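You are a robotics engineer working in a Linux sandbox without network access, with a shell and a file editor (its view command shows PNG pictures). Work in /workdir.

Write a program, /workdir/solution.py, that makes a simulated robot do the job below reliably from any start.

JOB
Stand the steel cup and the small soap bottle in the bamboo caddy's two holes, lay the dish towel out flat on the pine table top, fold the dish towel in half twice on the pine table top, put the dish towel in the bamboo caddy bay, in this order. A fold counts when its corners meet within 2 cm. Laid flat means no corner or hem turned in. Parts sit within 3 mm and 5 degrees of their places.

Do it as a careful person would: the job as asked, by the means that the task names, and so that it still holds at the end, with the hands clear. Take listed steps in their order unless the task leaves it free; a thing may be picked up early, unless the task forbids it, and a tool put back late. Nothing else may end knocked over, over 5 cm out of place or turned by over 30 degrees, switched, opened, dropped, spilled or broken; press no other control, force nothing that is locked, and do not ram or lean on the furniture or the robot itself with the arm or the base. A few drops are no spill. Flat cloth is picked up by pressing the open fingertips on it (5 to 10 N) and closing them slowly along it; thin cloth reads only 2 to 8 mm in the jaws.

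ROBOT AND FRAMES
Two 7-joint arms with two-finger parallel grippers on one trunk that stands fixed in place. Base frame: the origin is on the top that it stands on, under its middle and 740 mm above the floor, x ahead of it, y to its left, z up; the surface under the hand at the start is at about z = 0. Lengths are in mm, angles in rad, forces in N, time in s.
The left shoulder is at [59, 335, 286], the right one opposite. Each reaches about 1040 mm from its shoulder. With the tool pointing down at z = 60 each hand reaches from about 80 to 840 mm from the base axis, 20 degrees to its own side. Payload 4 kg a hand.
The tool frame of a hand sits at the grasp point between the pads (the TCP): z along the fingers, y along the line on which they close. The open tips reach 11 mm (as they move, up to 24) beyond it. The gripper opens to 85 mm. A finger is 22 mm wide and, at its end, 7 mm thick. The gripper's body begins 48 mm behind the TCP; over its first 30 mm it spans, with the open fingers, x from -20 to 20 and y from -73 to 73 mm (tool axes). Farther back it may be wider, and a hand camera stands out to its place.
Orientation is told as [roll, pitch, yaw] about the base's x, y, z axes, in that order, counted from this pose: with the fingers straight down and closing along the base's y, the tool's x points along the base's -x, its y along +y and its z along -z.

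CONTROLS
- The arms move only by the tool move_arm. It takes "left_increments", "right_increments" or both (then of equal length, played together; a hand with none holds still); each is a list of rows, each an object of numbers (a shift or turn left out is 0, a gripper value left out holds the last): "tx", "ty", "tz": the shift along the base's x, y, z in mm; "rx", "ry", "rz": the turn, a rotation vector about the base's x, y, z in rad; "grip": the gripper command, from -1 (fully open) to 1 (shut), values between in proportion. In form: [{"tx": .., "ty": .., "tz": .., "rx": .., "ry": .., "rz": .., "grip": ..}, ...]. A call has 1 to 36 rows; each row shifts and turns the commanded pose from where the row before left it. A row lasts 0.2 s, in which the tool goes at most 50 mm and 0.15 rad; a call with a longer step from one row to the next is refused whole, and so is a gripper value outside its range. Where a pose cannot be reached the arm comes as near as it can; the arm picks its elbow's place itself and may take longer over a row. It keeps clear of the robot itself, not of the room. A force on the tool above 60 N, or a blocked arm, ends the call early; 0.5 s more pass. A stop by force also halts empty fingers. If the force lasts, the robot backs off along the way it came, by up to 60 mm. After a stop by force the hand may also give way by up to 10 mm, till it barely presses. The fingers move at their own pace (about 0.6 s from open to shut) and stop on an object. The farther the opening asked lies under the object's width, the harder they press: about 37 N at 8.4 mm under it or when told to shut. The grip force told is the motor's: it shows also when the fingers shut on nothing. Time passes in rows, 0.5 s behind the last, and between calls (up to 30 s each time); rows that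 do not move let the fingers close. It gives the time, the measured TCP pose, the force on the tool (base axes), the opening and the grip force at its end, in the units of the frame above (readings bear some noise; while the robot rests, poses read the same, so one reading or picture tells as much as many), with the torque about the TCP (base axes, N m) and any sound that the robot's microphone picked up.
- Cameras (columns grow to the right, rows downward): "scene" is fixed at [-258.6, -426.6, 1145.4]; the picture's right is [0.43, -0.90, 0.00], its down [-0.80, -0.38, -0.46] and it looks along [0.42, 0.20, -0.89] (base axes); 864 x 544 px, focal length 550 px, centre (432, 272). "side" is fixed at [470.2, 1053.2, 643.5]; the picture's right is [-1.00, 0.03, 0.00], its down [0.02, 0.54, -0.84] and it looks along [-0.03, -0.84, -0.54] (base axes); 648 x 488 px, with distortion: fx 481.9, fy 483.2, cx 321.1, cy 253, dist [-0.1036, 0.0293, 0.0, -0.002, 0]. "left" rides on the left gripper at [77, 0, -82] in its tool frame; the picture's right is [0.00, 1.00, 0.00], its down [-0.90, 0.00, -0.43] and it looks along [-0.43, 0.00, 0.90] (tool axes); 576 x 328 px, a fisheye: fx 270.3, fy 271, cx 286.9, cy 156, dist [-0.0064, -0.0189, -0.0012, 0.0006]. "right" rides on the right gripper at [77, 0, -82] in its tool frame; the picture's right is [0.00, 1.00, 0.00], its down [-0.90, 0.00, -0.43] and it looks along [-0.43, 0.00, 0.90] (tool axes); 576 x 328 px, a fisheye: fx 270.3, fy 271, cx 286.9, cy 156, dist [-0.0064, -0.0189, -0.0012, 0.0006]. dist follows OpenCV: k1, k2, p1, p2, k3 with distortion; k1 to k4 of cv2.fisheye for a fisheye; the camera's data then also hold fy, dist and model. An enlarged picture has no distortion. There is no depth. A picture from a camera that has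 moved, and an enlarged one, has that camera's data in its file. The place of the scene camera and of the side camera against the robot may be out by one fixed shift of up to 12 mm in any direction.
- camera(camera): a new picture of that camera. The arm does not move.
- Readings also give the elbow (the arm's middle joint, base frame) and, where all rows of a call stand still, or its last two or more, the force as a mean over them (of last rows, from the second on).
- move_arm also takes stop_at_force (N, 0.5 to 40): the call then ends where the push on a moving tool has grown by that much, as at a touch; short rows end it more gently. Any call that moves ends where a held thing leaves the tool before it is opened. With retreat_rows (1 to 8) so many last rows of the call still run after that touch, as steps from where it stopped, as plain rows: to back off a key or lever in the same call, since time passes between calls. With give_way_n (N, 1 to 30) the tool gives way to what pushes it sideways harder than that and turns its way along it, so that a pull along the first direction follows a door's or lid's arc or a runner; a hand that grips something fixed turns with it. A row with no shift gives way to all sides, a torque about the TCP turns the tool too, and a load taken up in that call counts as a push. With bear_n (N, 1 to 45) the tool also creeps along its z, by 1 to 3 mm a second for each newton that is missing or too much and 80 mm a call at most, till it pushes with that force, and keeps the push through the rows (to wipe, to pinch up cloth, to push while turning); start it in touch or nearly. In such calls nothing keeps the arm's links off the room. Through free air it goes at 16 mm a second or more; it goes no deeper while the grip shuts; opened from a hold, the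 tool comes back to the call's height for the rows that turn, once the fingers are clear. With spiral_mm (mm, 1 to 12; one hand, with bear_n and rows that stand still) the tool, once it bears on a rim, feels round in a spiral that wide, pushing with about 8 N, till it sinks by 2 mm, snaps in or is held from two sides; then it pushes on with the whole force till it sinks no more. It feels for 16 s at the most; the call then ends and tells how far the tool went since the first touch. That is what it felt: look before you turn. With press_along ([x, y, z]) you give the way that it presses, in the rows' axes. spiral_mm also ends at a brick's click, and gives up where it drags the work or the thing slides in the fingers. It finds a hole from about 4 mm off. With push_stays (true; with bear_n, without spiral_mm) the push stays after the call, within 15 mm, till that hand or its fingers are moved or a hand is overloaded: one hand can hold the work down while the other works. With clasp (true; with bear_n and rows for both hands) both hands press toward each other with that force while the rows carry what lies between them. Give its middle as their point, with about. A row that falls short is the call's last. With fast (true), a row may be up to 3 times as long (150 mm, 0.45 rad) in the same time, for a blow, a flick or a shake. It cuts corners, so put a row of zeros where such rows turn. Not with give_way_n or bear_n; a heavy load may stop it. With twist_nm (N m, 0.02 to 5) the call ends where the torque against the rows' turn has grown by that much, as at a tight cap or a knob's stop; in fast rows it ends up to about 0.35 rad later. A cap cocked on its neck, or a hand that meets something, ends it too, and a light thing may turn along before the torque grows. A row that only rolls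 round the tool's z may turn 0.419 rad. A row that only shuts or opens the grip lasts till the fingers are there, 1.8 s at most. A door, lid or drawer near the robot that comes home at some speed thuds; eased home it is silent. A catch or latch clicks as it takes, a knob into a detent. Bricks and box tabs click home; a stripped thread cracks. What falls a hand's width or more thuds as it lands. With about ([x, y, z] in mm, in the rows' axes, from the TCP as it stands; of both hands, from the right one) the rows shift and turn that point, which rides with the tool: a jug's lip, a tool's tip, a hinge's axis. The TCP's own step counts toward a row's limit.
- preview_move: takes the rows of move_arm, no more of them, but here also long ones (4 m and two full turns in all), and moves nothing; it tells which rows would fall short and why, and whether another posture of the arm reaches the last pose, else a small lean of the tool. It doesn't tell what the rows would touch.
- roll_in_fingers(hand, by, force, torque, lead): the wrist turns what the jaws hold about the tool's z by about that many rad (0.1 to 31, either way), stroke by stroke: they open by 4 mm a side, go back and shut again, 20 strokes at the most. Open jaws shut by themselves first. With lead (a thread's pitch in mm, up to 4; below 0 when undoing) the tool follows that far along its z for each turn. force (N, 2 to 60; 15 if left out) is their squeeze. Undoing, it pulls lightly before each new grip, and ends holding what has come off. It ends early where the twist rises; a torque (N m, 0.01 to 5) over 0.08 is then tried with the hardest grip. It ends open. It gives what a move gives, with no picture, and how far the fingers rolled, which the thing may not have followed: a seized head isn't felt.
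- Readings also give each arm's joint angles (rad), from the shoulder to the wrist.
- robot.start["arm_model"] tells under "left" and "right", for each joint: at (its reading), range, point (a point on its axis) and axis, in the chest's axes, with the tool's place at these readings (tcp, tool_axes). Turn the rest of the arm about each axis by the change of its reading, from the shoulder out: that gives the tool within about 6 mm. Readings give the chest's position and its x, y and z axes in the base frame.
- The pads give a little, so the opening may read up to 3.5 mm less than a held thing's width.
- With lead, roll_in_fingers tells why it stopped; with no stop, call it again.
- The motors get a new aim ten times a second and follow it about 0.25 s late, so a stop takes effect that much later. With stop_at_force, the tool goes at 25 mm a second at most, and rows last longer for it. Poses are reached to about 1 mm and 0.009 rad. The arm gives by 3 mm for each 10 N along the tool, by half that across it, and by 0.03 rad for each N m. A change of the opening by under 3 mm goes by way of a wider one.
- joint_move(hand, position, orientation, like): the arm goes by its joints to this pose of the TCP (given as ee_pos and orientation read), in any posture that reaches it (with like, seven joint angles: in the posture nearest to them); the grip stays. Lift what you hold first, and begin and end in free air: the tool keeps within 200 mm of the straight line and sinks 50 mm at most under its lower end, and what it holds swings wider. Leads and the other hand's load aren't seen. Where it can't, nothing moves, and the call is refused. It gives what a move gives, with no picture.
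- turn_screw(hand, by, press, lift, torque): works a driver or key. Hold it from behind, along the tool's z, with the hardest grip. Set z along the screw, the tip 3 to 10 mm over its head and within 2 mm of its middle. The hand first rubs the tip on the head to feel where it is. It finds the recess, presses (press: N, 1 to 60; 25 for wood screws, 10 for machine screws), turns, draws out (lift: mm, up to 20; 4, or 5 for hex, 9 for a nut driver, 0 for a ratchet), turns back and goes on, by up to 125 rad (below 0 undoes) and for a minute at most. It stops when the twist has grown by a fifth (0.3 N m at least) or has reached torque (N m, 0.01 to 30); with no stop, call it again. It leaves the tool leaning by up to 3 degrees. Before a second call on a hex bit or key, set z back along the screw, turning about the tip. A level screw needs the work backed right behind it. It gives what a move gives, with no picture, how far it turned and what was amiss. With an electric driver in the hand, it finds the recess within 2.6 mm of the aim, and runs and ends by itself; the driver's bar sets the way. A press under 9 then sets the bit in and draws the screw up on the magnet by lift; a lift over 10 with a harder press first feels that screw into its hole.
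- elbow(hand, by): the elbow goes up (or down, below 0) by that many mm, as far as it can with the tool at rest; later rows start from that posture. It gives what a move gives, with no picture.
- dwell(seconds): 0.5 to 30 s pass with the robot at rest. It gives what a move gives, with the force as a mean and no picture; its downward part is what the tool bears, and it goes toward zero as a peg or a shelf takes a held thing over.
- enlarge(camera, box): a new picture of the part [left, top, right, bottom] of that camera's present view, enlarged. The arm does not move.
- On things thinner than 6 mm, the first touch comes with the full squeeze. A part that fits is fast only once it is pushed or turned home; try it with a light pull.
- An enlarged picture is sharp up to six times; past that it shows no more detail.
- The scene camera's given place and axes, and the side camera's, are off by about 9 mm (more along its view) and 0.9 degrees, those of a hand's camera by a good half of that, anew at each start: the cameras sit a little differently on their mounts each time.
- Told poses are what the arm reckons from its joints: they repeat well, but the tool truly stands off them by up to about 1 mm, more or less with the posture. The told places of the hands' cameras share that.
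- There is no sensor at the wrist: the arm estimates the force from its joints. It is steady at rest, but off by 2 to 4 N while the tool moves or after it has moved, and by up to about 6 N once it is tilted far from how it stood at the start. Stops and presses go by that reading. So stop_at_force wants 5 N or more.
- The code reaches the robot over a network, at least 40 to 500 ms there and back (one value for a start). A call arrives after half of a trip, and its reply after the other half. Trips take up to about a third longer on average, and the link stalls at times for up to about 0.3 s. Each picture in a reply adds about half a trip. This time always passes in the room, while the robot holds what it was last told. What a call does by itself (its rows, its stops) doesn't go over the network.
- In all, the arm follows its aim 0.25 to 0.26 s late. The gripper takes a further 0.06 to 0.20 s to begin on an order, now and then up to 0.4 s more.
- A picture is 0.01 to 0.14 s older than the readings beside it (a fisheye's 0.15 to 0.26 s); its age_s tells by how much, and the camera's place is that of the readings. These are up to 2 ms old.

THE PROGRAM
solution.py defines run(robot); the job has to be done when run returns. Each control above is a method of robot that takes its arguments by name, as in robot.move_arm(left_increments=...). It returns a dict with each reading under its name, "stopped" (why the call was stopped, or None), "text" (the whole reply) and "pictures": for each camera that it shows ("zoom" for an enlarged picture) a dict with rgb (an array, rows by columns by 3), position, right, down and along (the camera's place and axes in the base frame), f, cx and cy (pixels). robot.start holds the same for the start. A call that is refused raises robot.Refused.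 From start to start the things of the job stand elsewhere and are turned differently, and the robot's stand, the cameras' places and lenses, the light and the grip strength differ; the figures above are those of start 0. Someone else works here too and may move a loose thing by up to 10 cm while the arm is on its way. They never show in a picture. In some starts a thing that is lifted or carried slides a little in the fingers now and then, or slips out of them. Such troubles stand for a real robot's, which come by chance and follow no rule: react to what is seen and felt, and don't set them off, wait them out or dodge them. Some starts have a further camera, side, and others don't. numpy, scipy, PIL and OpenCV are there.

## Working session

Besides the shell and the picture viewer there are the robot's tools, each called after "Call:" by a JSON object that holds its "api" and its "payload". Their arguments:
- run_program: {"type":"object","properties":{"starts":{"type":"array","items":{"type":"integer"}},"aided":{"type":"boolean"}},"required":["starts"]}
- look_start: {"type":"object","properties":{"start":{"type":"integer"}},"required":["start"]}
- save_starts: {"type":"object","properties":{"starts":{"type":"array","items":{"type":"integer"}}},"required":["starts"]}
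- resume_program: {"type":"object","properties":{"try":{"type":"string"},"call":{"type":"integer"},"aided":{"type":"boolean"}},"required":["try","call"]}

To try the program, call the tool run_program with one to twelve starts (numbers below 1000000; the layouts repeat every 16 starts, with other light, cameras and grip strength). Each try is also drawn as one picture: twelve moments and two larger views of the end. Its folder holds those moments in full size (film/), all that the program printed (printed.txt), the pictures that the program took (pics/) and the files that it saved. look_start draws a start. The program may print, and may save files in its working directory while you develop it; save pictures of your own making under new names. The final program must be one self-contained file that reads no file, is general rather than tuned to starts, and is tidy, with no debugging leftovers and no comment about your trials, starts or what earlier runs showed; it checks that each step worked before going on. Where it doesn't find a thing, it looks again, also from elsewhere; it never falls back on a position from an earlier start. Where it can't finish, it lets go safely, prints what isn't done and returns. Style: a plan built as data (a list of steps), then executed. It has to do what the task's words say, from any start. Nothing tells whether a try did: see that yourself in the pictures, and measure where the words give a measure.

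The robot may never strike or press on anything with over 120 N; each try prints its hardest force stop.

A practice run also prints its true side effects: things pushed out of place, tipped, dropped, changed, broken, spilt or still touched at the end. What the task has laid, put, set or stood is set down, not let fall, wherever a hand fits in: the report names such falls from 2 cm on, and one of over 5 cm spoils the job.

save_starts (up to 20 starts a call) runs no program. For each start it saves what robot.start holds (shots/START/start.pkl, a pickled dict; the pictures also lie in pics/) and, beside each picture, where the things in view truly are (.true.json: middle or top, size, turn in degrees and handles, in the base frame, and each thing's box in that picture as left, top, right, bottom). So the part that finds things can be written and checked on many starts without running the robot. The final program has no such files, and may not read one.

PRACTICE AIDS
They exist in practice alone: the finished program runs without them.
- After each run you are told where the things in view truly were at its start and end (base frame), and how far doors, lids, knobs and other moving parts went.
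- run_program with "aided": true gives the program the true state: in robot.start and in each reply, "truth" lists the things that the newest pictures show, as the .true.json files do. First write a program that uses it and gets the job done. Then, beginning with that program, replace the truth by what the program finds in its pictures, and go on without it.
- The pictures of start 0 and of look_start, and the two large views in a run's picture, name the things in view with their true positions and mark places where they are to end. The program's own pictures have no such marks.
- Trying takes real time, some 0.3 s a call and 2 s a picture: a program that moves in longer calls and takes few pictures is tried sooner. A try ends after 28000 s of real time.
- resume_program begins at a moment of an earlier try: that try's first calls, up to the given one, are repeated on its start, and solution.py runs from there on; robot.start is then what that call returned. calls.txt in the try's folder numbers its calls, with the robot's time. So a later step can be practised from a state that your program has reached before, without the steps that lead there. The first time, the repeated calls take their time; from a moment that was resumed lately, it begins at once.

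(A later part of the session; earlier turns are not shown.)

```bash
cd /workdir && cat dev/p7_towel.py
```

```text
# ---------------------------------------------------------------- holding cloth

CORNER_INSET, RISE = 38.0, 70.0
SWEEP_GAP, SWEEP_LENGTH = 48.0, 62.0


def tips_at(xy, z, R, gap=0.0):
    """The pose that has the fingertips over a point, with their lowest edge at the height z."""
    tilt = 8 * abs(R[2, 0]) + (gap / 2 + 5) * abs(R[2, 1])
    return Pose(at(xy, z + tilt) - tip_reach(gap) * R[:, 2], R, gap)


def levelled(R):
    """The upright frame nearest to this one."""
    axis = np.cross(R[:, 2], -UP)
    return turn(unit(axis) * np.arccos(np.clip(-R[2, 2], -1, 1))) @ R


def with_rise(poses):
    return [*poses, poses[-1].shifted(RISE * UP, FULL_GAP)]


def drawn_out(pose, gap):
    return pose.shifted(-45 * pose.R[:, 2], gap)


def sweeping(xy, way, z, R, lean):
    """Poses in which the hinder one of the open fingers strokes a turned-back hem out along `way`."""
    return [tips_at(xy, z, R, SWEEP_GAP), tips_at(xy + way, z, tipped(R, way, lean), SWEEP_GAP)]


@dataclass(frozen=True)
class Bite:
    """How far inside an edge the inner finger comes down, and how wide the fingers stand.

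    The outer finger stands lower by `step`; the hand follows it by the share `follow` of its closing.
    Before that the hand goes inward by `slide`, and takes the top layer along.
    """
    depth: float
    gap: float
    step: float = 0.0
    follow: float = 0.0
    slide: float = 0.0


HEM_BITE, TOP_BITE, MIDDLE_BITE = Bite(42, 48), Bite(52, 44), Bite(22, 44)


@dataclass
class Pinch:
    """A hold across an edge or a line of the cloth."""
    hand: str
    edge: np.ndarray
    inward: np.ndarray
    heading: float
    lean: float
    bite: Bite

    def middle(self, gap=0.0):
        bite = self.bite
        gone = bite.slide * (gap < bite.gap) + bite.follow * (bite.gap - gap) / 2
        return self.edge + (bite.depth - bite.gap / 2 + gone) * self.inward

    def closing(self, gap, z=0.0):
        R = tipped(grip_frame(self.heading, self.lean), self.inward, self.bite.step / (max(gap, 14) + 7))
        return tips_at(self.middle(gap), z, R, gap)

    def approach(self):
        down = self.closing(self.bite.gap)
        return [down.shifted(-95 * down.R[:, 2], FULL_GAP), down.shifted(18 * UP, down.gap), down]

    def turned(self, inward, lean=0.0):
        """The frame in which the held cloth runs from the fingers in this direction."""
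        return grip_frame(self.heading + wrap(bearing(inward) - bearing(self.inward)), lean)


SQUARE = ((0, 0), (0, 0.25), (0, -0.25), (0, 0.5), (0, -0.5))
ASKEW = ((0.35, 0.3), (-0.35, 0.3), (0.35, -0.3), (-0.35, -0.3), (0.35, 0.55), (-0.35, 0.55))


def pinches(hand, edge, inward, bite, stances=SQUARE + ASKEW):
    """The ways of pinching an edge at a point, the squarest first."""
    for skew, lean in stances:
        angle = bearing(inward) + skew
        for heading in sorted(wrap(angle + np.array([-0.5, 0.5]) * np.pi), key=lambda h: abs(h - 0.3 * SIDES[hand])):
            yield Pinch(hand, edge, toward(angle), heading, lean, bite)


class ClothHands:
    """Looks at the towel, pinches it and lets it go."""

    def __init__(self, site):
        self.site, self.body, self.eyes = site, site.body, site.eyes
        self.spot, self.cloth, self.seen_from = None, None, None
        self.in_doubt = dict.fromkeys(HANDS, False)
        self.rounds = 0

    @property
    def home(self):
        """The middle of the near hem of the towel where it is laid out."""
        beside_caddy = self.site.caddy.place(CADDY_HALF * [[1, 1], [1, -1], [-1, 1], [-1, -1]])[:, 1].max()
        return np.array([min(self.body.room.back - TOWEL_WIDTH - 80, 320.0), max(beside_caddy + TOWEL_LENGTH / 2 + 60, 0.0)])

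    def park(self, hand, farther=0.0):
        """Takes a hand out of the way, to its own side."""
        body, here, middle = self.body, self.body.pose(hand), self.home[1] + SIDES[hand] * farther
        if SIDES[hand] * (here.p[1] - middle) > 290 and here.p[2] > 150:
            return
        headings = sorted(HEADINGS, key=lambda h: abs(wrap(h - bearing(here.R[:, 0]))))
        if not body.go_to_any(hand, (Pose(np.array([x, middle + SIDES[hand] * y, 180.0]),
                                          tipped(grip_frame(heading), AHEAD, 0.2), FULL_GAP)
                                     for heading, y, x in product(headings, (310, 360), (460, 400, 520)))):
            raise Trouble(f"the {hand} hand finds no place to wait")

    def rough_spots(self):
        """Places at which to look for the towel, the likeliest first."""
        room = self.body.room
        if self.spot is not None:
            yield self.spot
        cloth = Cloth([View(self.body.robot.camera(camera="scene")["pictures"]["scene"])], room)
        if cloth.area > 1500:
            yield cloth.middle()
        for behind, beside in product((280, 480), (950, 650, 350)):
            yield np.array([room.back - behind, room.right + beside])

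    def survey(self, height=410.0):
        """Looks at the towel from above, from more places if it does not show whole, unless it was just looked at."""
        if self.seen_from is self.body.state:
            return self.cloth
        for spot in self.rough_spots():
            hand, views = "left" if spot[1] > self.home[1] - 170 else "right", []
            self.park(other_hand(hand))
            for _ in range(4):
                views.append(self.eyes.look(hand, spot, height))
                cloth = Cloth(views, self.body.room)
                hidden = cloth.cut_off() if cloth.area > 3000 else []
                if len(hidden) < 4:
                    break
                spot = hidden[np.argmax(np.linalg.norm(hidden - spot, axis=1))]
                spot = spot + 90 * unit(cloth.middle() - spot)
            if cloth.area > 3000:
                self.spot, self.cloth, self.seen_from = cloth.middle(), cloth, self.body.state
                return cloth
        raise Trouble("the towel is not in sight")

    def holds(self, hand):
        return 0.6 < self.body.gap(hand) < 25

    def check_holds(self, hands):
        if not all(self.holds(hand) for hand in hands):
            raise Trouble("the towel is not in the fingers")

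    def tips(self, hand):
        here = self.body.pose(hand)
        return here.p + tip_reach(self.body.gap(hand)) * here.R[:, 2]

    def plan(self, hand, ways):
        """Of the ways (pinch, poses after it, ...), the first with room for the arm; None if there is none."""
        plan = self.body.choose(hand, ((way[0].approach(), with_rise(way[1]), way) for way in ways), enough=12)
        return plan and plan[2]

    def touch(self, hand, down):
        """Lowers the fingertips onto the table or the cloth."""
        self.body.move({hand: [down.shifted(18 * UP, down.gap)]}, stride=30)
        if not self.body.move({hand: [down.shifted(-15 * UP)]}, stride=5, stop_at_force=6):
            raise Trouble("the fingertips met no table")

    def set_on(self, pinch, later, stripes=False, doubting=True):
        """Sets the open fingers on the place of a pinch after a close look at it; gives how far off it lay."""
        body, hand = self.body, pinch.hand
        body.reach(hand, pinch.approach(), with_rise(later))
        shift = self.cloth.shift_to(Cloth([self.eyes.picture(hand)], body.room), pinch.edge, stripes=stripes)
        note("take", hand, pinch.edge.round(), round(pinch.heading, 1), pinch.lean, shift)  # dev
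        self.in_doubt[hand] = doubting and shift is None and not self.in_doubt[hand]
        if self.in_doubt[hand]:
            raise Trouble("the towel seems to have moved")
        shift = np.zeros(2) if shift is None else shift
        pinch.edge = pinch.edge + shift
        self.touch(hand, pinch.approach()[-1])
        return shift

    def close(self, *held, force=7):
        """Closes the fingers slowly while they bear on the cloth, and lifts them a little."""
        rows = {}
        for pinch in held:
            poses = [pinch.closing(gap) for gap in np.linspace(pinch.bite.gap, 0, min(10, int(pinch.bite.gap / 4)))]
            rows[pinch.hand] = [STILL] + [{**row_between(a, b), "tz": 0.0} for a, b in zip(poses, poses[1:])]
        self.body.play(rows, bear_n=force, press_along=[0, 0, -1])
        self.body.play({hand: [{"tz": 6.0}, {"tz": 6.0}, STILL] for hand in rows})
        note("gap", [self.body.gap(hand) for hand in rows])  # dev
        self.check_holds(rows)

    def open(self, hands, gap):
        self.body.play({hand: [{"grip": grip_for(step)} for step in np.linspace(0, gap, 5)[1:]] for hand in hands})

    def release(self, hands, sweepers=(), way=None, z=3.5):
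        """Opens the fingers and rises; the hands among `sweepers` first stroke the held edge out."""
        body, places = self.body, {hand: self.tips(hand)[:2] for hand in hands}
        self.open(hands, SWEEP_GAP)
        if sweepers:
            watch("opened", hands[0])  # dev
            body.move_somehow([{hand: [with_rise(sweeping(places[hand], way, z, body.pose(hand).R, lean))
                                       for lean in (0.45, 0.3, 0.15, 0.0)] for hand in sweepers}], 2, stride=8)
        self.rise(hands)

    def smooth(self, hand, corner, length, z=0.0):
        """Strokes the folded towel's top layer toward a corner with the shut fingertips."""
        body, place = self.body, corner.p + (self.cloth.lag(corner) + 46) * corner.long + 30 * corner.short
        frames = (tipped(grip_frame(heading), AHEAD, lean) for lean, heading in product((0.0, 0.3, -0.3, 0.55), HEADINGS))
        plan = body.choose(hand, (([tips_at(place, z + RISE, R), tips_at(place, z, R)], ()) for R in frames), 12)
        if not plan:
            raise Trouble("the towel's corner is out of reach")
        over, down = plan[0]
        note("smooth", hand, self.cloth.lag(corner), round(length))  # dev
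        body.reach(hand, plan[0])
        self.touch(hand, down)
        stroke = [down, *blend(down, down.shifted(at(-length * corner.long, 0)), int(np.ceil(length / 4)))]
        body.play({hand: [*map(row_between, stroke, stroke[1:]), STILL]}, bear_n=4, press_along=[0, 0, -1])
        self.rise([hand])

    def draw_out(self, hands, gap):
        """Opens the fingers a little and draws them off the cloth along their length."""
        self.open(hands, gap)
        self.body.move({hand: [drawn_out(self.body.pose(hand), gap)] for hand in hands}, stride=10)

    def rise(self, hands):
        body = self.body
        body.move({hand: [body.pose(hand).shifted(35 * UP), body.pose(hand).shifted(RISE * UP, FULL_GAP)]
                   for hand in hands}, stride=25)

    def let_go(self):
        """Sets down whatever the hands still hold, and lifts them clear."""
        body = self.body
        holding = [hand for hand in HANDS if self.holds(hand)]
        for hand in holding:
            if self.site.caddy.in_bay(self.tips(hand)[:2]) > -40 and self.tips(hand)[2] < 90:
                body.move({hand: [body.pose(hand).shifted((90 - self.tips(hand)[2]) * UP)]}, stride=20)
        if any(self.tips(hand)[2] > 30 for hand in holding):
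            def lowered(hand, ahead):
                xy, R = self.tips(hand)[:2], body.pose(hand).R
                if ahead:
                    xy = self.home + [ahead, xy[1] - self.home[1] if len(holding) > 1 else SIDES[hand] * 150]
                return [[tips_at(xy, z, frame) for z in heights] for heights in ([8], [90, 8]) for frame in (levelled(R), R)]

            body.move_somehow(({hand: lowered(hand, ahead) for hand in holding} for ahead in (80, 170, 0)), stride=25)
        for hand in sorted(HANDS, key=lambda hand: -body.pose(hand).p[2]):
            here = body.pose(hand)
            if body.gap(hand) < FULL_GAP - 5 or here.p[2] < 80:
                tops = [here.at_height(max(here.p[2], z)).shifted(at(aside * unit(self.home + [140, 0] - here.p[:2]), 0))
                        for aside, z in product((0, 60), (110, 170))]
                body.move_somehow([{hand: [[Pose(here.p, here.R, gap)] * 3 + [top, Pose(top.p, top.R, FULL_GAP)]
                                           for gap, top in product((max(body.gap(hand), 45), 15), tops)]}])


# ---------------------------------------------------------------- spreading the towel

HANG_HEIGHT, HALF_HEM, PULL = TOWEL_WIDTH + 15, TOWEL_LENGTH / 2 - CORNER_INSET, 400.0
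MOST_ROUNDS, FUSSY_LAYS, MOST_FLAW = 24, 2, 1.7


def hem_point(cloth, corner):
    """The point of the long hem at which a corner is held."""
    line = corner.p + CORNER_INSET * corner.long + np.arange(-30, 75, 1.5)[:, None] * corner.short
    return line[np.argmax(cloth.grid.read(cloth.cover, line) > 0.5)]


def turns_over(hand, corner):
    """Whether the towel is turned over when this hand lays it out by this corner."""
    return SIDES[hand] * (across(corner.long) @ corner.short) < 0


def flaw(cloth):
    """How far the towel is from lying flat; below 1 no corner or hem is turned in."""
    sides = cloth.sides()
    corners = [*sides[0], *sides[1]]
    return max((1 - cloth.share) / 0.03,
               (TOWEL_WIDTH - min(dist(a.p, b.p) for a, b in zip(*sides))) / 10,
               (TOWEL_LENGTH - min(dist(a.p, b.p) for a, b in sides)) / 14,
               max(corner.blunt for corner in corners) / 8,
               (0.85 - min(corner.score for corner in corners)) / 0.3)


class Spreader:
    """Lays the towel out flat."""

    def __init__(self, hands):
        self.hands, self.body = hands, hands.body
        self.flips, self.too_wide = 0, False

    def lies_flat(self):
        """Whether the towel lies flat at its place; after many lays a corner with a set crease is let pass."""
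        cloth = self.hands.survey()
        in_place = dist(cloth.middle(), self.hands.home + [TOWEL_WIDTH / 2, 0]) < 60 and abs(cloth.box()[3][0]) < 0.22
        return in_place and flaw(cloth) < MOST_FLAW + 0.8 * np.clip(self.flips - FUSSY_LAYS + 1, 0, 3)

    def spread(self):
        """Lays the towel out by the ends of a hem, again and again; where that gets no further, pulls at it."""
        hands, laid, best, vain, self.flips = self.hands, False, 0.0, 0, 0
        hands.rounds += 1
        for count in range(MOST_ROUNDS):
            cloth = hands.survey()
            watch("spread", cloth)  # dev
            if self.lies_flat():
                return
            if self.body.time_left() < 0:
                break
            vain = vain + 1 if cloth.share < min(best + 0.04, 0.92) else 0
            best = max(best, cloth.share)
            if cloth.share < 0.32 or vain > (cloth.share > 0.6 or self.too_wide):
                hems, best = [], 0.0
            elif cloth.share > 0.8:
                hems = cloth.sides()[::-1 if laid else 1]
                self.flips += laid
            else:
                hems = [ends for _, ends in sorted(cloth.hems(), key=self.liking)[:-4:-1]]
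            was_folded = cloth.share < 0.8 and (vain or count > 2 or hands.rounds > 1 and cloth.share < 0.62)
            peel = was_folded and self.body.random.random() < (0.85 if is_strip(cloth) or is_packet(cloth) else 0.6)
            if peel and hems and is_strip(cloth):
                hems = cloth.sides()
            try:
                laid = self.too_wide = False
                if self.fetch(cloth):
                    best, vain = 0.0, 0
                    continue
                laid = any(self.lay(ends, TOP_BITE if peel else HEM_BITE) for ends in hems)
                if not laid:
                    self.pull(cloth, is_packet(cloth) or peel and cloth.share < 0.4, count > 1)
            except Trouble as trouble:
                note("TROUBLE", trouble)  # dev
                best -= 0.05
                hands.let_go()
        raise Trouble("the towel does not lie flat")

    def liking(self, hem):
        """The merit of a hem for laying the towel out; some chance in it keeps a vain try from being repeated."""
        merit, ends = hem
        if self.too_wide and all(end.p[0] < self.hands.home[0] + 110 for end in ends):
            merit -= 4
        return merit - 0.4 * sum(turns_over(*pair) for pair in zip(HANDS, ends)) + 0.5 * self.body.random.random()

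    def fetch(self, cloth):
        """Draws the towel out of the caddy's bay by its top layer; False if it does not lie there."""
        hands, hand, grid = self.hands, "right", cloth.grid
        depth = np.minimum(ndimage.distance_transform_edt(cloth.mask, grid.step), hands.site.caddy.in_bay(grid.xy) - 30)
        if depth.max() < 12:
            return False
        place = self.body.random.choice(grid.xy[depth > 0.7 * depth.max()])

        def plans():
            for beyond, inward in product((200, 100), (LEFT, AHEAD)):
                goal = hands.home + [150, beyond]
                for pinch in pinches(hand, place, inward, MIDDLE_BITE, SQUARE):
                    marks = ((place, 60), (place + 50 * LEFT, 140), ((place + goal) / 2, 140), (goal - 40 * LEFT, 40), (goal, 8))
                    yield pinch, [tips_at(xy, z, grip_frame(pinch.heading, pinch.lean)) for xy, z in marks]

        hands.park(other_hand(hand), 170)
        with hands.site.caddy_open():
            plan = hands.plan(hand, plans())
            if not plan:
                raise Trouble("the towel in the bay is out of reach")
            note("fetch", place.round(), plan[1][-1].p.round())  # dev
            hands.set_on(*plan, doubting=False)
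            hands.close(plan[0])
            self.body.move({hand: plan[1]}, stride=25)
        hands.spot = hands.tips(hand)[:2] - 150 * LEFT
        hands.release([hand])
        return True

    def pull(self, cloth, peel, stubborn):
        """Draws a tip at the side of a heap across the table, or peels its top layer off, which opens the heap.

        A stubborn heap is lifted high on the way, so that it falls open.
        """
        hands, middle, home, outline = self.hands, cloth.middle(), self.hands.home, cloth.outline()
        chance = self.body.random
        side = "right" if middle[1] > home[1] + 60 else "left"
        way = unit(home + [160, 380 if side == "left" else -200] - middle)
        goal = middle + min(PULL, (middle[1] - home[1] + 200) / abs(way[1]) if side == "right" else np.inf) * way
        length = unit(np.subtract(*max(combinations(outline[::12], 2), key=lambda ends: dist(*ends))))
        aside = unit(2 * np.copysign(1, across(length) @ way) * across(length) + way)
        aside = unit(-2 * way - AHEAD) if peel else aside
        if cloth.share > 0.4:
            tips = sorted(cloth.tips(), key=lambda tip: 120 * chance.random() - tip.p[0] - 400 * tip.score)
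        else:
            tips = sorted((tip for tip in cloth.tips() if (tip.p - middle) @ aside > 15),
                          key=lambda tip: 40 * chance.random() - tip.p @ aside - 60 * tip.score)
        holds = [(hem_point(cloth, tip), tip.short) for tip in tips]
        rank = len(holds) if is_packet(cloth) else chance.integers(6 if peel or cloth.share > 0.4 else 3)
        holds.insert(rank, (outline[np.argmax(outline @ aside)], -aside))
        holds.append((outline[np.argmax(outline @ way)], -way))
        bite = TOP_BITE if peel else Bite(chance.uniform(42, 52), 54)
        lifts = ((350, 0.9), (210, 0.0), (90, 0.0))[0 if stubborn else 1 if peel or cloth.share > 0.4 else 2:]

        def plans(hand, hold):
            for (high, lean), pinch in product(lifts, pinches(hand, *hold, bite)):
                frame = pinch.turned(pinch.inward - 0.7 * way)
                top = tips_at((0.6 + lean / 3) * (pinch.middle() - goal) + goal, high, tipped(frame, AHEAD, lean))
                yield pinch, [pinch.closing(0, 40), top, tips_at(goal - 40 * way, 40, frame), tips_at(goal, 8, frame)]

        for hold, hand in product(holds, (side, other_hand(side))):
            hands.park(other_hand(hand), 170 * (side == "right"))
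            plan = hands.plan(hand, plans(hand, hold))
            if plan:
                break
        else:
            raise Trouble("no side of the towel is in reach")
        note("pull", hand, goal.round(), "peel" * int(peel), plan[1][1].p[2].round())  # dev
        hands.set_on(*plan, doubting=False)
        hands.close(plan[0])
        self.body.move({hand: plan[1]}, stride=25)
        hands.release([hand])
        hands.spot = goal - 200 * way

    def laying(self, hand, heading, half, leans):
        """Poses that hang the towel before the wall, draw it toward the robot onto the table and sweep its hem out."""
        end, y = self.hands.home + [HEM_BITE.depth, SIDES[hand] * half]
        far, (high, low, last) = min(end + TOWEL_WIDTH + 60, self.body.room.back - 32), leans
        marks = ((far - 30, HANG_HEIGHT + 10, high), (far, HANG_HEIGHT - 20, high), (end + 50, 25, low + 0.2), (end, 8, low))
        poses = [tips_at((x, y), z, tipped(grip_frame(heading), AHEAD, angle)) for x, z, angle in marks]
        return poses + sweeping(np.array([end, y]), -SWEEP_LENGTH * AHEAD, 3.5, poses[-1].R, last)

    def layings(self, hand, heading, half):
        for low, last, high in product((0.0, -0.15, -0.3, -0.45), (0.0, 0.2), (1.05, 0.85, 1.2)):
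            yield with_rise(self.laying(hand, heading, half, (high, low, last)))

    def plan_hang(self, hand, corner, half, over, bite):
        """A pinch at a corner, the poses after it and the heading at which to hold the hem; None if out of reach."""
        def plans():
            for pinch in pinches(hand, hem_point(self.hands.cloth, corner), corner.short, bite):
                heading = -SIDES[hand] * np.pi / 2 * np.sign(toward(pinch.heading) @ corner.long)
                lifted = tips_at(over + [0, SIDES[hand] * half], HANG_HEIGHT, tipped(grip_frame(heading), AHEAD, 0.9))
                for leans in ((1.05, 0.0, 0.0), (1.05, -0.15, 0.2)):
                    yield pinch, [pinch.closing(0, 50), lifted, *self.laying(hand, heading, HALF_HEM, leans)], heading

        return self.hands.plan(hand, plans())

    def pinch_hem(self, ends, half, bite):
        """Pinches two tips; gives each hand's plan, or None if the tips are out of reach."""
        hands, cloth = self.hands, self.hands.cloth
        hands.park("left")
        at_wall = np.array([self.body.room.back - 70, hands.home[1]])
        trailing = np.minimum(2 * cloth.middle() - (ends[0].p + ends[1].p) / 2, [at_wall[0], np.inf])
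        for share in (0.9, 0.6, 0.3, 0.0):
            over = at_wall + share * (trailing - at_wall)
            plans = {hand: self.plan_hang(hand, corner, half, over, bite) for hand, corner in zip(HANDS, ends)}
            if all(plans.values()):
                break
        else:
            return None
        hands.set_on(*plans["left"][:2])
        plans["right"] = self.plan_hang("right", ends[1], half, over, bite)
        if not plans["right"]:
            hands.rise(["left"])
            return None
        hands.set_on(*plans["right"][:2])
        hands.close(*(plan[0] for plan in plans.values()))
        return plans

    def lay(self, ends, bite):
        """Lifts the towel by two tips, draws the hem between them taut and lays it out; False if they are out of reach."""
        hands, body = self.hands, self.body
        points = [hem_point(hands.cloth, corner) for corner in ends]
        half = min(dist(*points) / 2, HALF_HEM) - 12
        plans = points[0][1] - points[1][1] > 120 and self.pinch_hem(ends, half, bite)
        if not plans:
            return False
        note("lay", [hand for hand, corner in zip(HANDS, ends) if turns_over(hand, corner)], bite.depth)  # dev
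        for lifts in (2, 1):
            ways = {hand: [[*plan[1][:lifts], *way] for way in self.layings(hand, plan[2], half)] for hand, plan in plans.items()}
            if body.try_moves(ways, lifts + 1, stride=30):
                break
        else:
            raise Trouble("the arms have no room to lift the towel")
        body.move({hand: [body.pose(hand).shifted([0, SIDES[hand] * (HALF_HEM + 22 - half), 0])] for hand in HANDS},
                  stride=4, stop_at_force=5.5)
        hands.check_holds(HANDS)
        half = (hands.tips("left")[1] - hands.tips("right")[1]) / 2 - 3
        self.too_wide = half > HALF_HEM + 10
        note("taut", round(2 * half + 6))  # dev
        body.move_somehow([{hand: (way[1:] for way in self.layings(hand, plan[2], half)) for hand, plan in plans.items()}],
                          3, stride=20)
        hands.release(HANDS, [hand for hand, corner in zip(HANDS, ends) if turns_over(hand, corner)], -SWEEP_LENGTH * AHEAD)
        hands.spot = hands.home + [TOWEL_WIDTH / 2, 0]
        return True
```

```bash
cd /workdir && cat dev/p8_fold.py dev/p9_job.py dev/dv.py dev/devlib.py
```

```text
# ---------------------------------------------------------------- folding the towel

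SPINE_INSET, SPINE_OFFSET, END_INSET, END_OFFSET = 31.0, 2.5, 62.0, 3.0
END_BITE, OVERSHOOT, BOTH_LAYERS = Bite(50, 58, 3, 1, 8), 3.0, (4.1, 10.0)
ROUND_TIME = 400.0
DOUBLING = ((240, 160), (240, 145), (130, 105), (60, 62), (0, 8))


def fills(cloth, length, width, slack, share=0.85):
    """Whether the towel's outline is a rectangle of about this size."""
    sides = cloth.box()[1:3]
    return np.abs(np.subtract(sides, (length, width))).max() < slack and cloth.area > share * length * width


def is_strip(cloth):
    return fills(cloth, TOWEL_LENGTH + 8, TOWEL_WIDTH / 2 + 8, 28)


def is_packet(cloth):
    return fills(cloth, TOWEL_LENGTH / 2 + 8, TOWEL_WIDTH / 2 + 8, 24)


def strip_misfit(cloth):
    """How far the corners of the towel folded once are from meeting; below 1 they do."""
    if not is_strip(cloth):
        return np.inf
    return max(*(cloth.lag(corner) / 13.5 for corner in cloth.sides()[0]), (cloth.box()[2] - TOWEL_WIDTH / 2 - 5) / 8)


def packet_misfit(cloth):
    """How far the corners of the towel folded twice are from meeting; below 1 they do."""
    if not is_packet(cloth):
        return np.inf
    (_, length, width, _), corner = cloth.box(), cloth.sides()[0][0]
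    return max(cloth.lag(corner) / 12.5, corner.blunt / 7,
               (length - TOWEL_LENGTH / 2 - 3) / 7.5, (width - TOWEL_WIDTH / 2 - 5.5) / 6)


def square_to(a, b, side):
    """The direction square to the line between two corners that points to this side."""
    normal = across(unit(b.p - a.p))
    return normal * np.sign(normal @ side)


def folding(pinch, goal, outward, lean):
    """Poses that carry a pinched edge over and lay it on an edge that faces `outward`."""
    way, half = unit(goal - pinch.edge), dist(goal, pinch.edge) / 2
    end, top = goal - (pinch.bite.depth - OVERSHOOT) * outward, 0.88 * (half - pinch.bite.depth)
    marks = ((pinch.middle() + 8 * way, 22, 0), (goal - half * way, top, 0.5), (end - 45 * way, 64, 0.9),
             (end - 14 * way, 34, 1), (end, 14, 1))
    return [tips_at(xy, height, tipped(pinch.turned(share * outward + (1 - share) * pinch.inward), way, share * lean))
            for xy, height, share in marks]


class Folder:
    """Folds the towel along its length by hanging it from its middle line, then lays the right end on the left one."""

    def __init__(self, hands):
        self.hands, self.body, self.misses = hands, hands.body, 0

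    def meets(self, misfit):
        """Whether the folded towel's corners meet; after some rounds, ever more of a doubt is let pass."""
        cloth = self.hands.survey()
        watch(misfit.__name__[:-7], cloth, misfit(cloth))  # dev
        on_table = self.hands.site.caddy.in_bay(cloth.outline()).max() < -20
        limit = 1 + 0.15 * max(self.hands.rounds - 3, 0) if self.body.time_left() > ROUND_TIME else 4
        return on_table and misfit(cloth) < limit

    def pinch_spine(self, doubling):
        """Pinches both ends of the towel's middle line; gives the poses by which each hand is to double it."""
        hands = self.hands
        ends = hands.survey().spine(SPINE_INSET)
        ahead, plans = across(unit(ends[1] - ends[0])), {}
        ends = [end - SPINE_OFFSET * ahead for end in ends]
        hands.park("left")
        for hand, end in zip(HANDS, ends):
            plans[hand] = hands.plan(hand, ((pinch, doubling(pinch)) for pinch in pinches(hand, end, ahead, MIDDLE_BITE, SQUARE)))
            if not plans[hand]:
                raise Trouble("the towel's middle is out of reach")
            hands.set_on(*plans[hand], stripes=True)
        hands.close(*(pinch for pinch, _ in plans.values()))
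        return {hand: doubling(pinch) for hand, (pinch, _) in plans.items()}

    def doubling(self, pinch):
        """Poses that lift a pinched line till the halves hang from it, and draw them out together."""
        line, R = pinch.middle(), grip_frame(pinch.heading, pinch.lean)
        end = np.array([self.hands.home[0] + 265, line[1]])
        return [tips_at(line, z, R) for z in (30, 155)] + [tips_at(end - back * AHEAD, z, R) for back, z in DOUBLING]

    def once(self):
        hands, body = self.hands, self.body
        paths = self.pinch_spine(self.doubling)
        watch("grip1", "left")  # dev
        body.move({hand: path[1:3] for hand, path in paths.items()}, stride=20, rest=2)
        hands.check_holds(HANDS)
        body.move({hand: path[3:] for hand, path in paths.items()}, stride=14, rest=1)
        hands.spot, self.misses = hands.home + [200, 0], 0
        hands.draw_out(HANDS, 24)
        hands.rise(HANDS)

    def twice(self):
        hands, body, hand = self.hands, self.body, "left"
        cloth = hands.survey()
        left, right = zip(*cloth.sides())
        inward, outward = square_to(*right, LEFT), square_to(*left, LEFT)
        edge, goal = (cloth.edge_at(hems.p + inset * unit(fold.p - hems.p) - 20 * out, out)
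                      for (hems, fold), inset, out in ((right, END_INSET, -inward), (left, END_INSET + END_OFFSET, outward)))
        hands.park(other_hand(hand), 130)
        plan = hands.plan(hand, ((pinch, folding(pinch, goal, outward, lean), lean)
                                 for lean, pinch in product((0.0, -0.3), pinches(hand, edge, inward, END_BITE))))
        if not plan:
            raise Trouble("the towel's end is out of reach")
        pinch, _, lean = plan
        shift = hands.set_on(*plan[:2])
        hands.close(pinch, force=8)
        watch("grip2", hand)  # dev
        if not BOTH_LAYERS[0] - 0.5 * self.misses < body.gap(hand) < BOTH_LAYERS[1] + self.misses:
            self.misses += 1
            hands.release([hand], [hand], -(END_BITE.depth + 18) * inward, 7)
            raise Trouble("the fingers hold but one of the two layers")
        body.move({hand: folding(pinch, goal + shift, outward, lean)[:3]}, stride=16, rest=2)
        slid = cloth.shift_to(Cloth([hands.eyes.picture(hand)], body.room), goal, 90, 34)
        watch("mid", hand, slid, shift.round())  # dev
        goal = goal + (shift if slid is None or not slid.any() else slid)
        body.move({hand: folding(pinch, goal, outward, lean)[3:]}, stride=14, rest=1)
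        watch("land2", hand)  # dev
        hands.spot = goal - TOWEL_LENGTH / 4 * outward
        hands.release([hand], [hand], (END_BITE.depth + 18) * outward, 11)
        cloth = hands.survey()
        corner = cloth.sides()[0][0]
        watch("folded", cloth, packet_misfit(cloth))  # dev
        if is_packet(cloth) and cloth.lag(corner) > 11:
            hands.smooth(hand, corner, min(cloth.lag(corner) - 4, 16))


# ---------------------------------------------------------------- putting the towel in the bay

FOLD_BITE = Bite(24, 32, 8, 1)
INTO_BAY = ((200, 45, 0.2), (80, 62, 0.2), (-20, 62, 0.15), (-78, 56, 0.1), (-62, 20, 0.1))


class Stower:
    """Pinches the folded towel at its last fold and draws it over the caddy's rim, so that its layers trail together.

    INTO_BAY gives the fingertips' places across the bay, their heights and their lean.
    """

    def __init__(self, hands):
        self.hands, self.body, self.site, self.hand = hands, hands.body, hands.site, "right"
        self.smoothed = False

    def lies_in_bay(self):
        """Whether the towel lies in the bay, still folded."""
        cloth = self.hands.survey()
        watch("stow", cloth)  # dev
        return self.site.caddy.in_bay(cloth.outline()).min() > -25 and fills(cloth, 198, 156, 30, 0.8)

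    def lies_neat(self):
        cloth = self.hands.survey()
        return self.lies_in_bay() and cloth.lag(cloth.sides()[0][0]) < 15

    def drawing(self, pinch, aside):
        """Poses that take the held fold over the rim and through the bay, till the free end has dropped into it."""
        caddy = self.site.caddy
        back = across(toward(caddy.yaw))
        frame = pinch.turned(back, pinch.lean)
        path = [tips_at(caddy.place(BAY_MIDDLE + [aside, v]), z, tipped(frame, back, lean)) for v, z, lean in INTO_BAY]
        return [pinch.closing(0, 25).shifted(at(-12 * pinch.inward, 0), 0), *path]

    def stow(self):
        hands, body, hand = self.hands, self.body, self.hand
        hands.park("left")
        self.site.inspect_caddy()
        cloth = hands.survey()
        middle, _, _, outward = cloth.box()
        hands.park("left", 130)
        ways = product((0, 18, -18, 32, -32), pinches(hand, cloth.edge_at(middle, outward), -outward, FOLD_BITE))
        with self.site.caddy_open():
            plan = hands.plan(hand, ((pinch, self.drawing(pinch, aside)) for aside, pinch in ways))
            if not plan:
                raise Trouble("the towel's fold is out of reach")
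            pinch, path = plan
            hands.set_on(pinch, path)
            hands.close(pinch)
            body.move({hand: path[:3]}, stride=14)
            watch("rim", hand)  # dev
            hands.check_holds([hand])
            hands.spot, self.smoothed = self.site.caddy.place(BAY_MIDDLE), False
            body.move({hand: path[3:-1]}, stride=12, rest=1)
            body.move({hand: path[-1:]}, stride=6, rest=1)
            hands.draw_out([hand], 26)

    def smooth(self):
        """Strokes the top layer, which the pinch draws back, out to the other corners again."""
        cloth = self.hands.survey()
        corner = cloth.sides()[0][0]
        with self.site.caddy_open():
            self.hands.smooth(self.hand, corner, np.clip(cloth.lag(corner) - 7, 8 if self.smoothed else 12, 24), CADDY_FLOOR)
        self.smoothed = True
# ---------------------------------------------------------------- the job

@dataclass
class Step:
    """`do` is to bring about what `done` then looks for, and `undo` frees the hands if it fails.

    A step that `builds_on_last` is tried again only while the result of the one before it is still there.
    """
    name: str
    do: Callable
    done: Callable
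    tries: int
    undo: Callable = lambda: None
    builds_on_last: bool = False


def make_plan(body):
    site = Site(body, Eyes(body))
    hands, porter = ClothHands(site), Porter(site)
    spreader, folder, stower = Spreader(hands), Folder(hands), Stower(hands)
    G.update(site=site, hands=hands, eyes=site.eyes)  # dev
    return [
        Step("find the caddy, the cup and the bottle", site.survey, site.knows_all, 3),
        Step("stand the cup in its hole", partial(porter.stand, CUP), partial(site.stands_in_hole, CUP), 6),
        Step("stand the bottle in its hole", partial(porter.stand, BOTTLE), partial(site.stands_in_hole, BOTTLE), 6),
        Step("lay the towel out flat", spreader.spread, spreader.lies_flat, 12, hands.let_go),
        Step("fold the towel in half", folder.once, partial(folder.meets, strip_misfit), 16, hands.let_go, True),
        Step("fold the towel in half again", folder.twice, partial(folder.meets, packet_misfit), 16, hands.let_go, True),
        Step("put the towel in the bay", stower.stow, stower.lies_in_bay, 10, hands.let_go, True),
        Step("bring its corners together in the bay", stower.smooth, stower.lies_neat, 3, hands.let_go, True),
    ]


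def worked(action):
    """Whether an action ran through and, if it is a check, found what it looked for."""
    try:
        outcome = action()
    except Trouble as trouble:
        note("TROUBLE", trouble)  # dev
        return False
    return outcome is None or bool(outcome)


def execute(plan):
    """Works through the plan; gives the steps that are left undone."""
    index = 0
    while index < len(plan) and plan[index].tries:
        step = plan[index]
        step.tries -= 1
        on_step(step)  # dev
        if not worked(step.do):
            worked(step.undo)
        elif worked(step.done):
            index += 1
            continue
        while plan[index].builds_on_last and not worked(plan[index - 1].done):
            index -= 1
    return plan[index:]


def run(robot):
    undone = execute(make_plan(Body(robot)))
    print("Not done: " + "; ".join(step.name for step in undone) if undone else "The job is done.")
V=dict(fuss=1.7,inset2=62,over2=7,bite2=Bite(50,58,3,1),bear2=7,lax=dict(s=1,p=1),keep=True,into=None,drift=0,bite3=Bite(50,58,8,1),bear3=9); G={}
INTO=dict(A=((200,45,.2),(80,62,.2),(-20,62,.15),(-76,56,.1),(-62,20,.1)),B=((200,45,.2),(80,62,.2),(-20,62,.15),(-76,56,.1),(-48,16,.1))); V['into']=INTO['A']
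def on_step(step): note('STEP',step.name,int(G['d'].t))
def own(): return np.array(G['d'].th['dish towel']['own_corners'])
def pairs():
    c=own(); pair=lambda i,j:round(dist(c[i],c[j])); return f'P {pair(0,1)} {pair(2,3)} ALL {max(pair(i,j) for i,j in combinations(range(4),2))}'
def ALL(): c=own(); return max(dist(c[i],c[j]) for i,j in combinations(range(4),2))
def watch(tag,*a):
    d=G['d']; extra=''
    if a and isinstance(a[0],Cloth): cl=a[0]; extra=f'A{cl.share:.2f} box{np.round(cl.box()[1:3])}'+(f' flaw{flaw(cl):.1f}' if cl.share>.8 else '')+''.join(f' mis{x:.2f}' for x in a[1:]); tag='== '+tag
    elif tag=='mid': extra=str(a)
    elif a: G['eyes'].picture(a[0])
    if d.shots: d.shots[-1]['tag']=tag.strip('= ')
    w=d.th.get('dish towel')
    note(tag,f'#{len(d.shots)-1} @{len(d.log)}',int(d.t),*(('|'.join(' '.join(map(str,p)) for p in own().astype(int)),'o',w['lies_open'],'top',int(w['top_z']),pairs()) if w else ()),extra)
def begin(robot):
    d=G['d']=Dev(robot)
    if 'rgb' not in d.start.get('pictures',{}).get('left',{}): d.start=dict(d.start,pictures={'left':{'rgb':np.zeros((328,576,3))}})
    b=Body(d); G['eyes']=eyes=Eyes(b); b.random=np.random.default_rng(int(abs(robot.start['left_ee_pos'][0])*10+robot.start['pictures']['left']['rgb'].sum()%1000) if 'pictures' in robot.start and 'left' in robot.start['pictures'] else 0)
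    G['ch']=lambda *a:a[b.random.integers(len(a))]
    return d,b,Site(b,eyes)
def fake(site):
    d=G['d']; b=site.body
    if 'pine table top' not in d.th or 'dish towel' not in d.th: d.camera(camera='scene')
    T=np.array(d.th['pine table top']['top']); b.room=Room(T[0]+390,T[1]-612); site.empty=[]; site.note_caddy(Caddy(T[:2]+[60,-320],0.))
    for hand,chain in b.chains.items(): b.room.put(hand+' pillar',chain.points[1],chain.points[1,2]+55,rounding=50)
import pickle, time
SQ=[124,0,452,328]
class Dev:
    """wraps robot: keeps truth and logs"""
    def __init__(s,robot):
        s.r=robot; s.start=robot.start; s.Refused=robot.Refused; s.th={}; s.shots=[]; s.log=[]; s.tag=''; s.t=0; s.last=robot.start
        s.note(robot.start)
    def note(s,res):
        for t in res.get('truth') or []: s.th[t['name']]=t
    def __getattr__(s,name):
        f=getattr(s.r,name)
        def g(**kw):
            res=f(**kw); s.note(res)
            if 'time_s' in res: s.t=res['time_s']; s.last=res
            s.log.append(dict(name=name,kw=kw,tag=s.tag,state={a:b for a,b in res.items() if a not in('pictures','arm_model')}))
            if name in('camera','enlarge'):
                for k,p in res['pictures'].items():
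                    q=dict(p); q['rgb']=cv2.imencode('.png',np.ascontiguousarray(p['rgb']))[1]
                    s.shots.append(dict(tag=s.tag,cam=kw['camera'],kind=name,pic=q,truth=res.get('truth'),t=s.t,
                        state={a:b for a,b in s.last.items() if a not in('pictures','text','truth','arm_model')}))
            return res
        return g
    def save(s):
        pickle.dump(s.shots,open('shots.pkl','wb')); pickle.dump(s.log,open('log.pkl','wb'))
def say(b,tag,hands=HANDS):
    r=b.state
    print(tag,'t',r['time_s'],(r['stopped'] or '')[:60],*[f"| {h[0]} {r[h+'_ee_pos']} F{r[h+'_wrist_force']} g{r[h+'_finger_gap']} q{np.round(r[h+'_joint angles'],1).tolist()}" for h in hands],flush=True)

def note(*a):
    with open('notes.txt','a') as f: print(*a,file=f)
```

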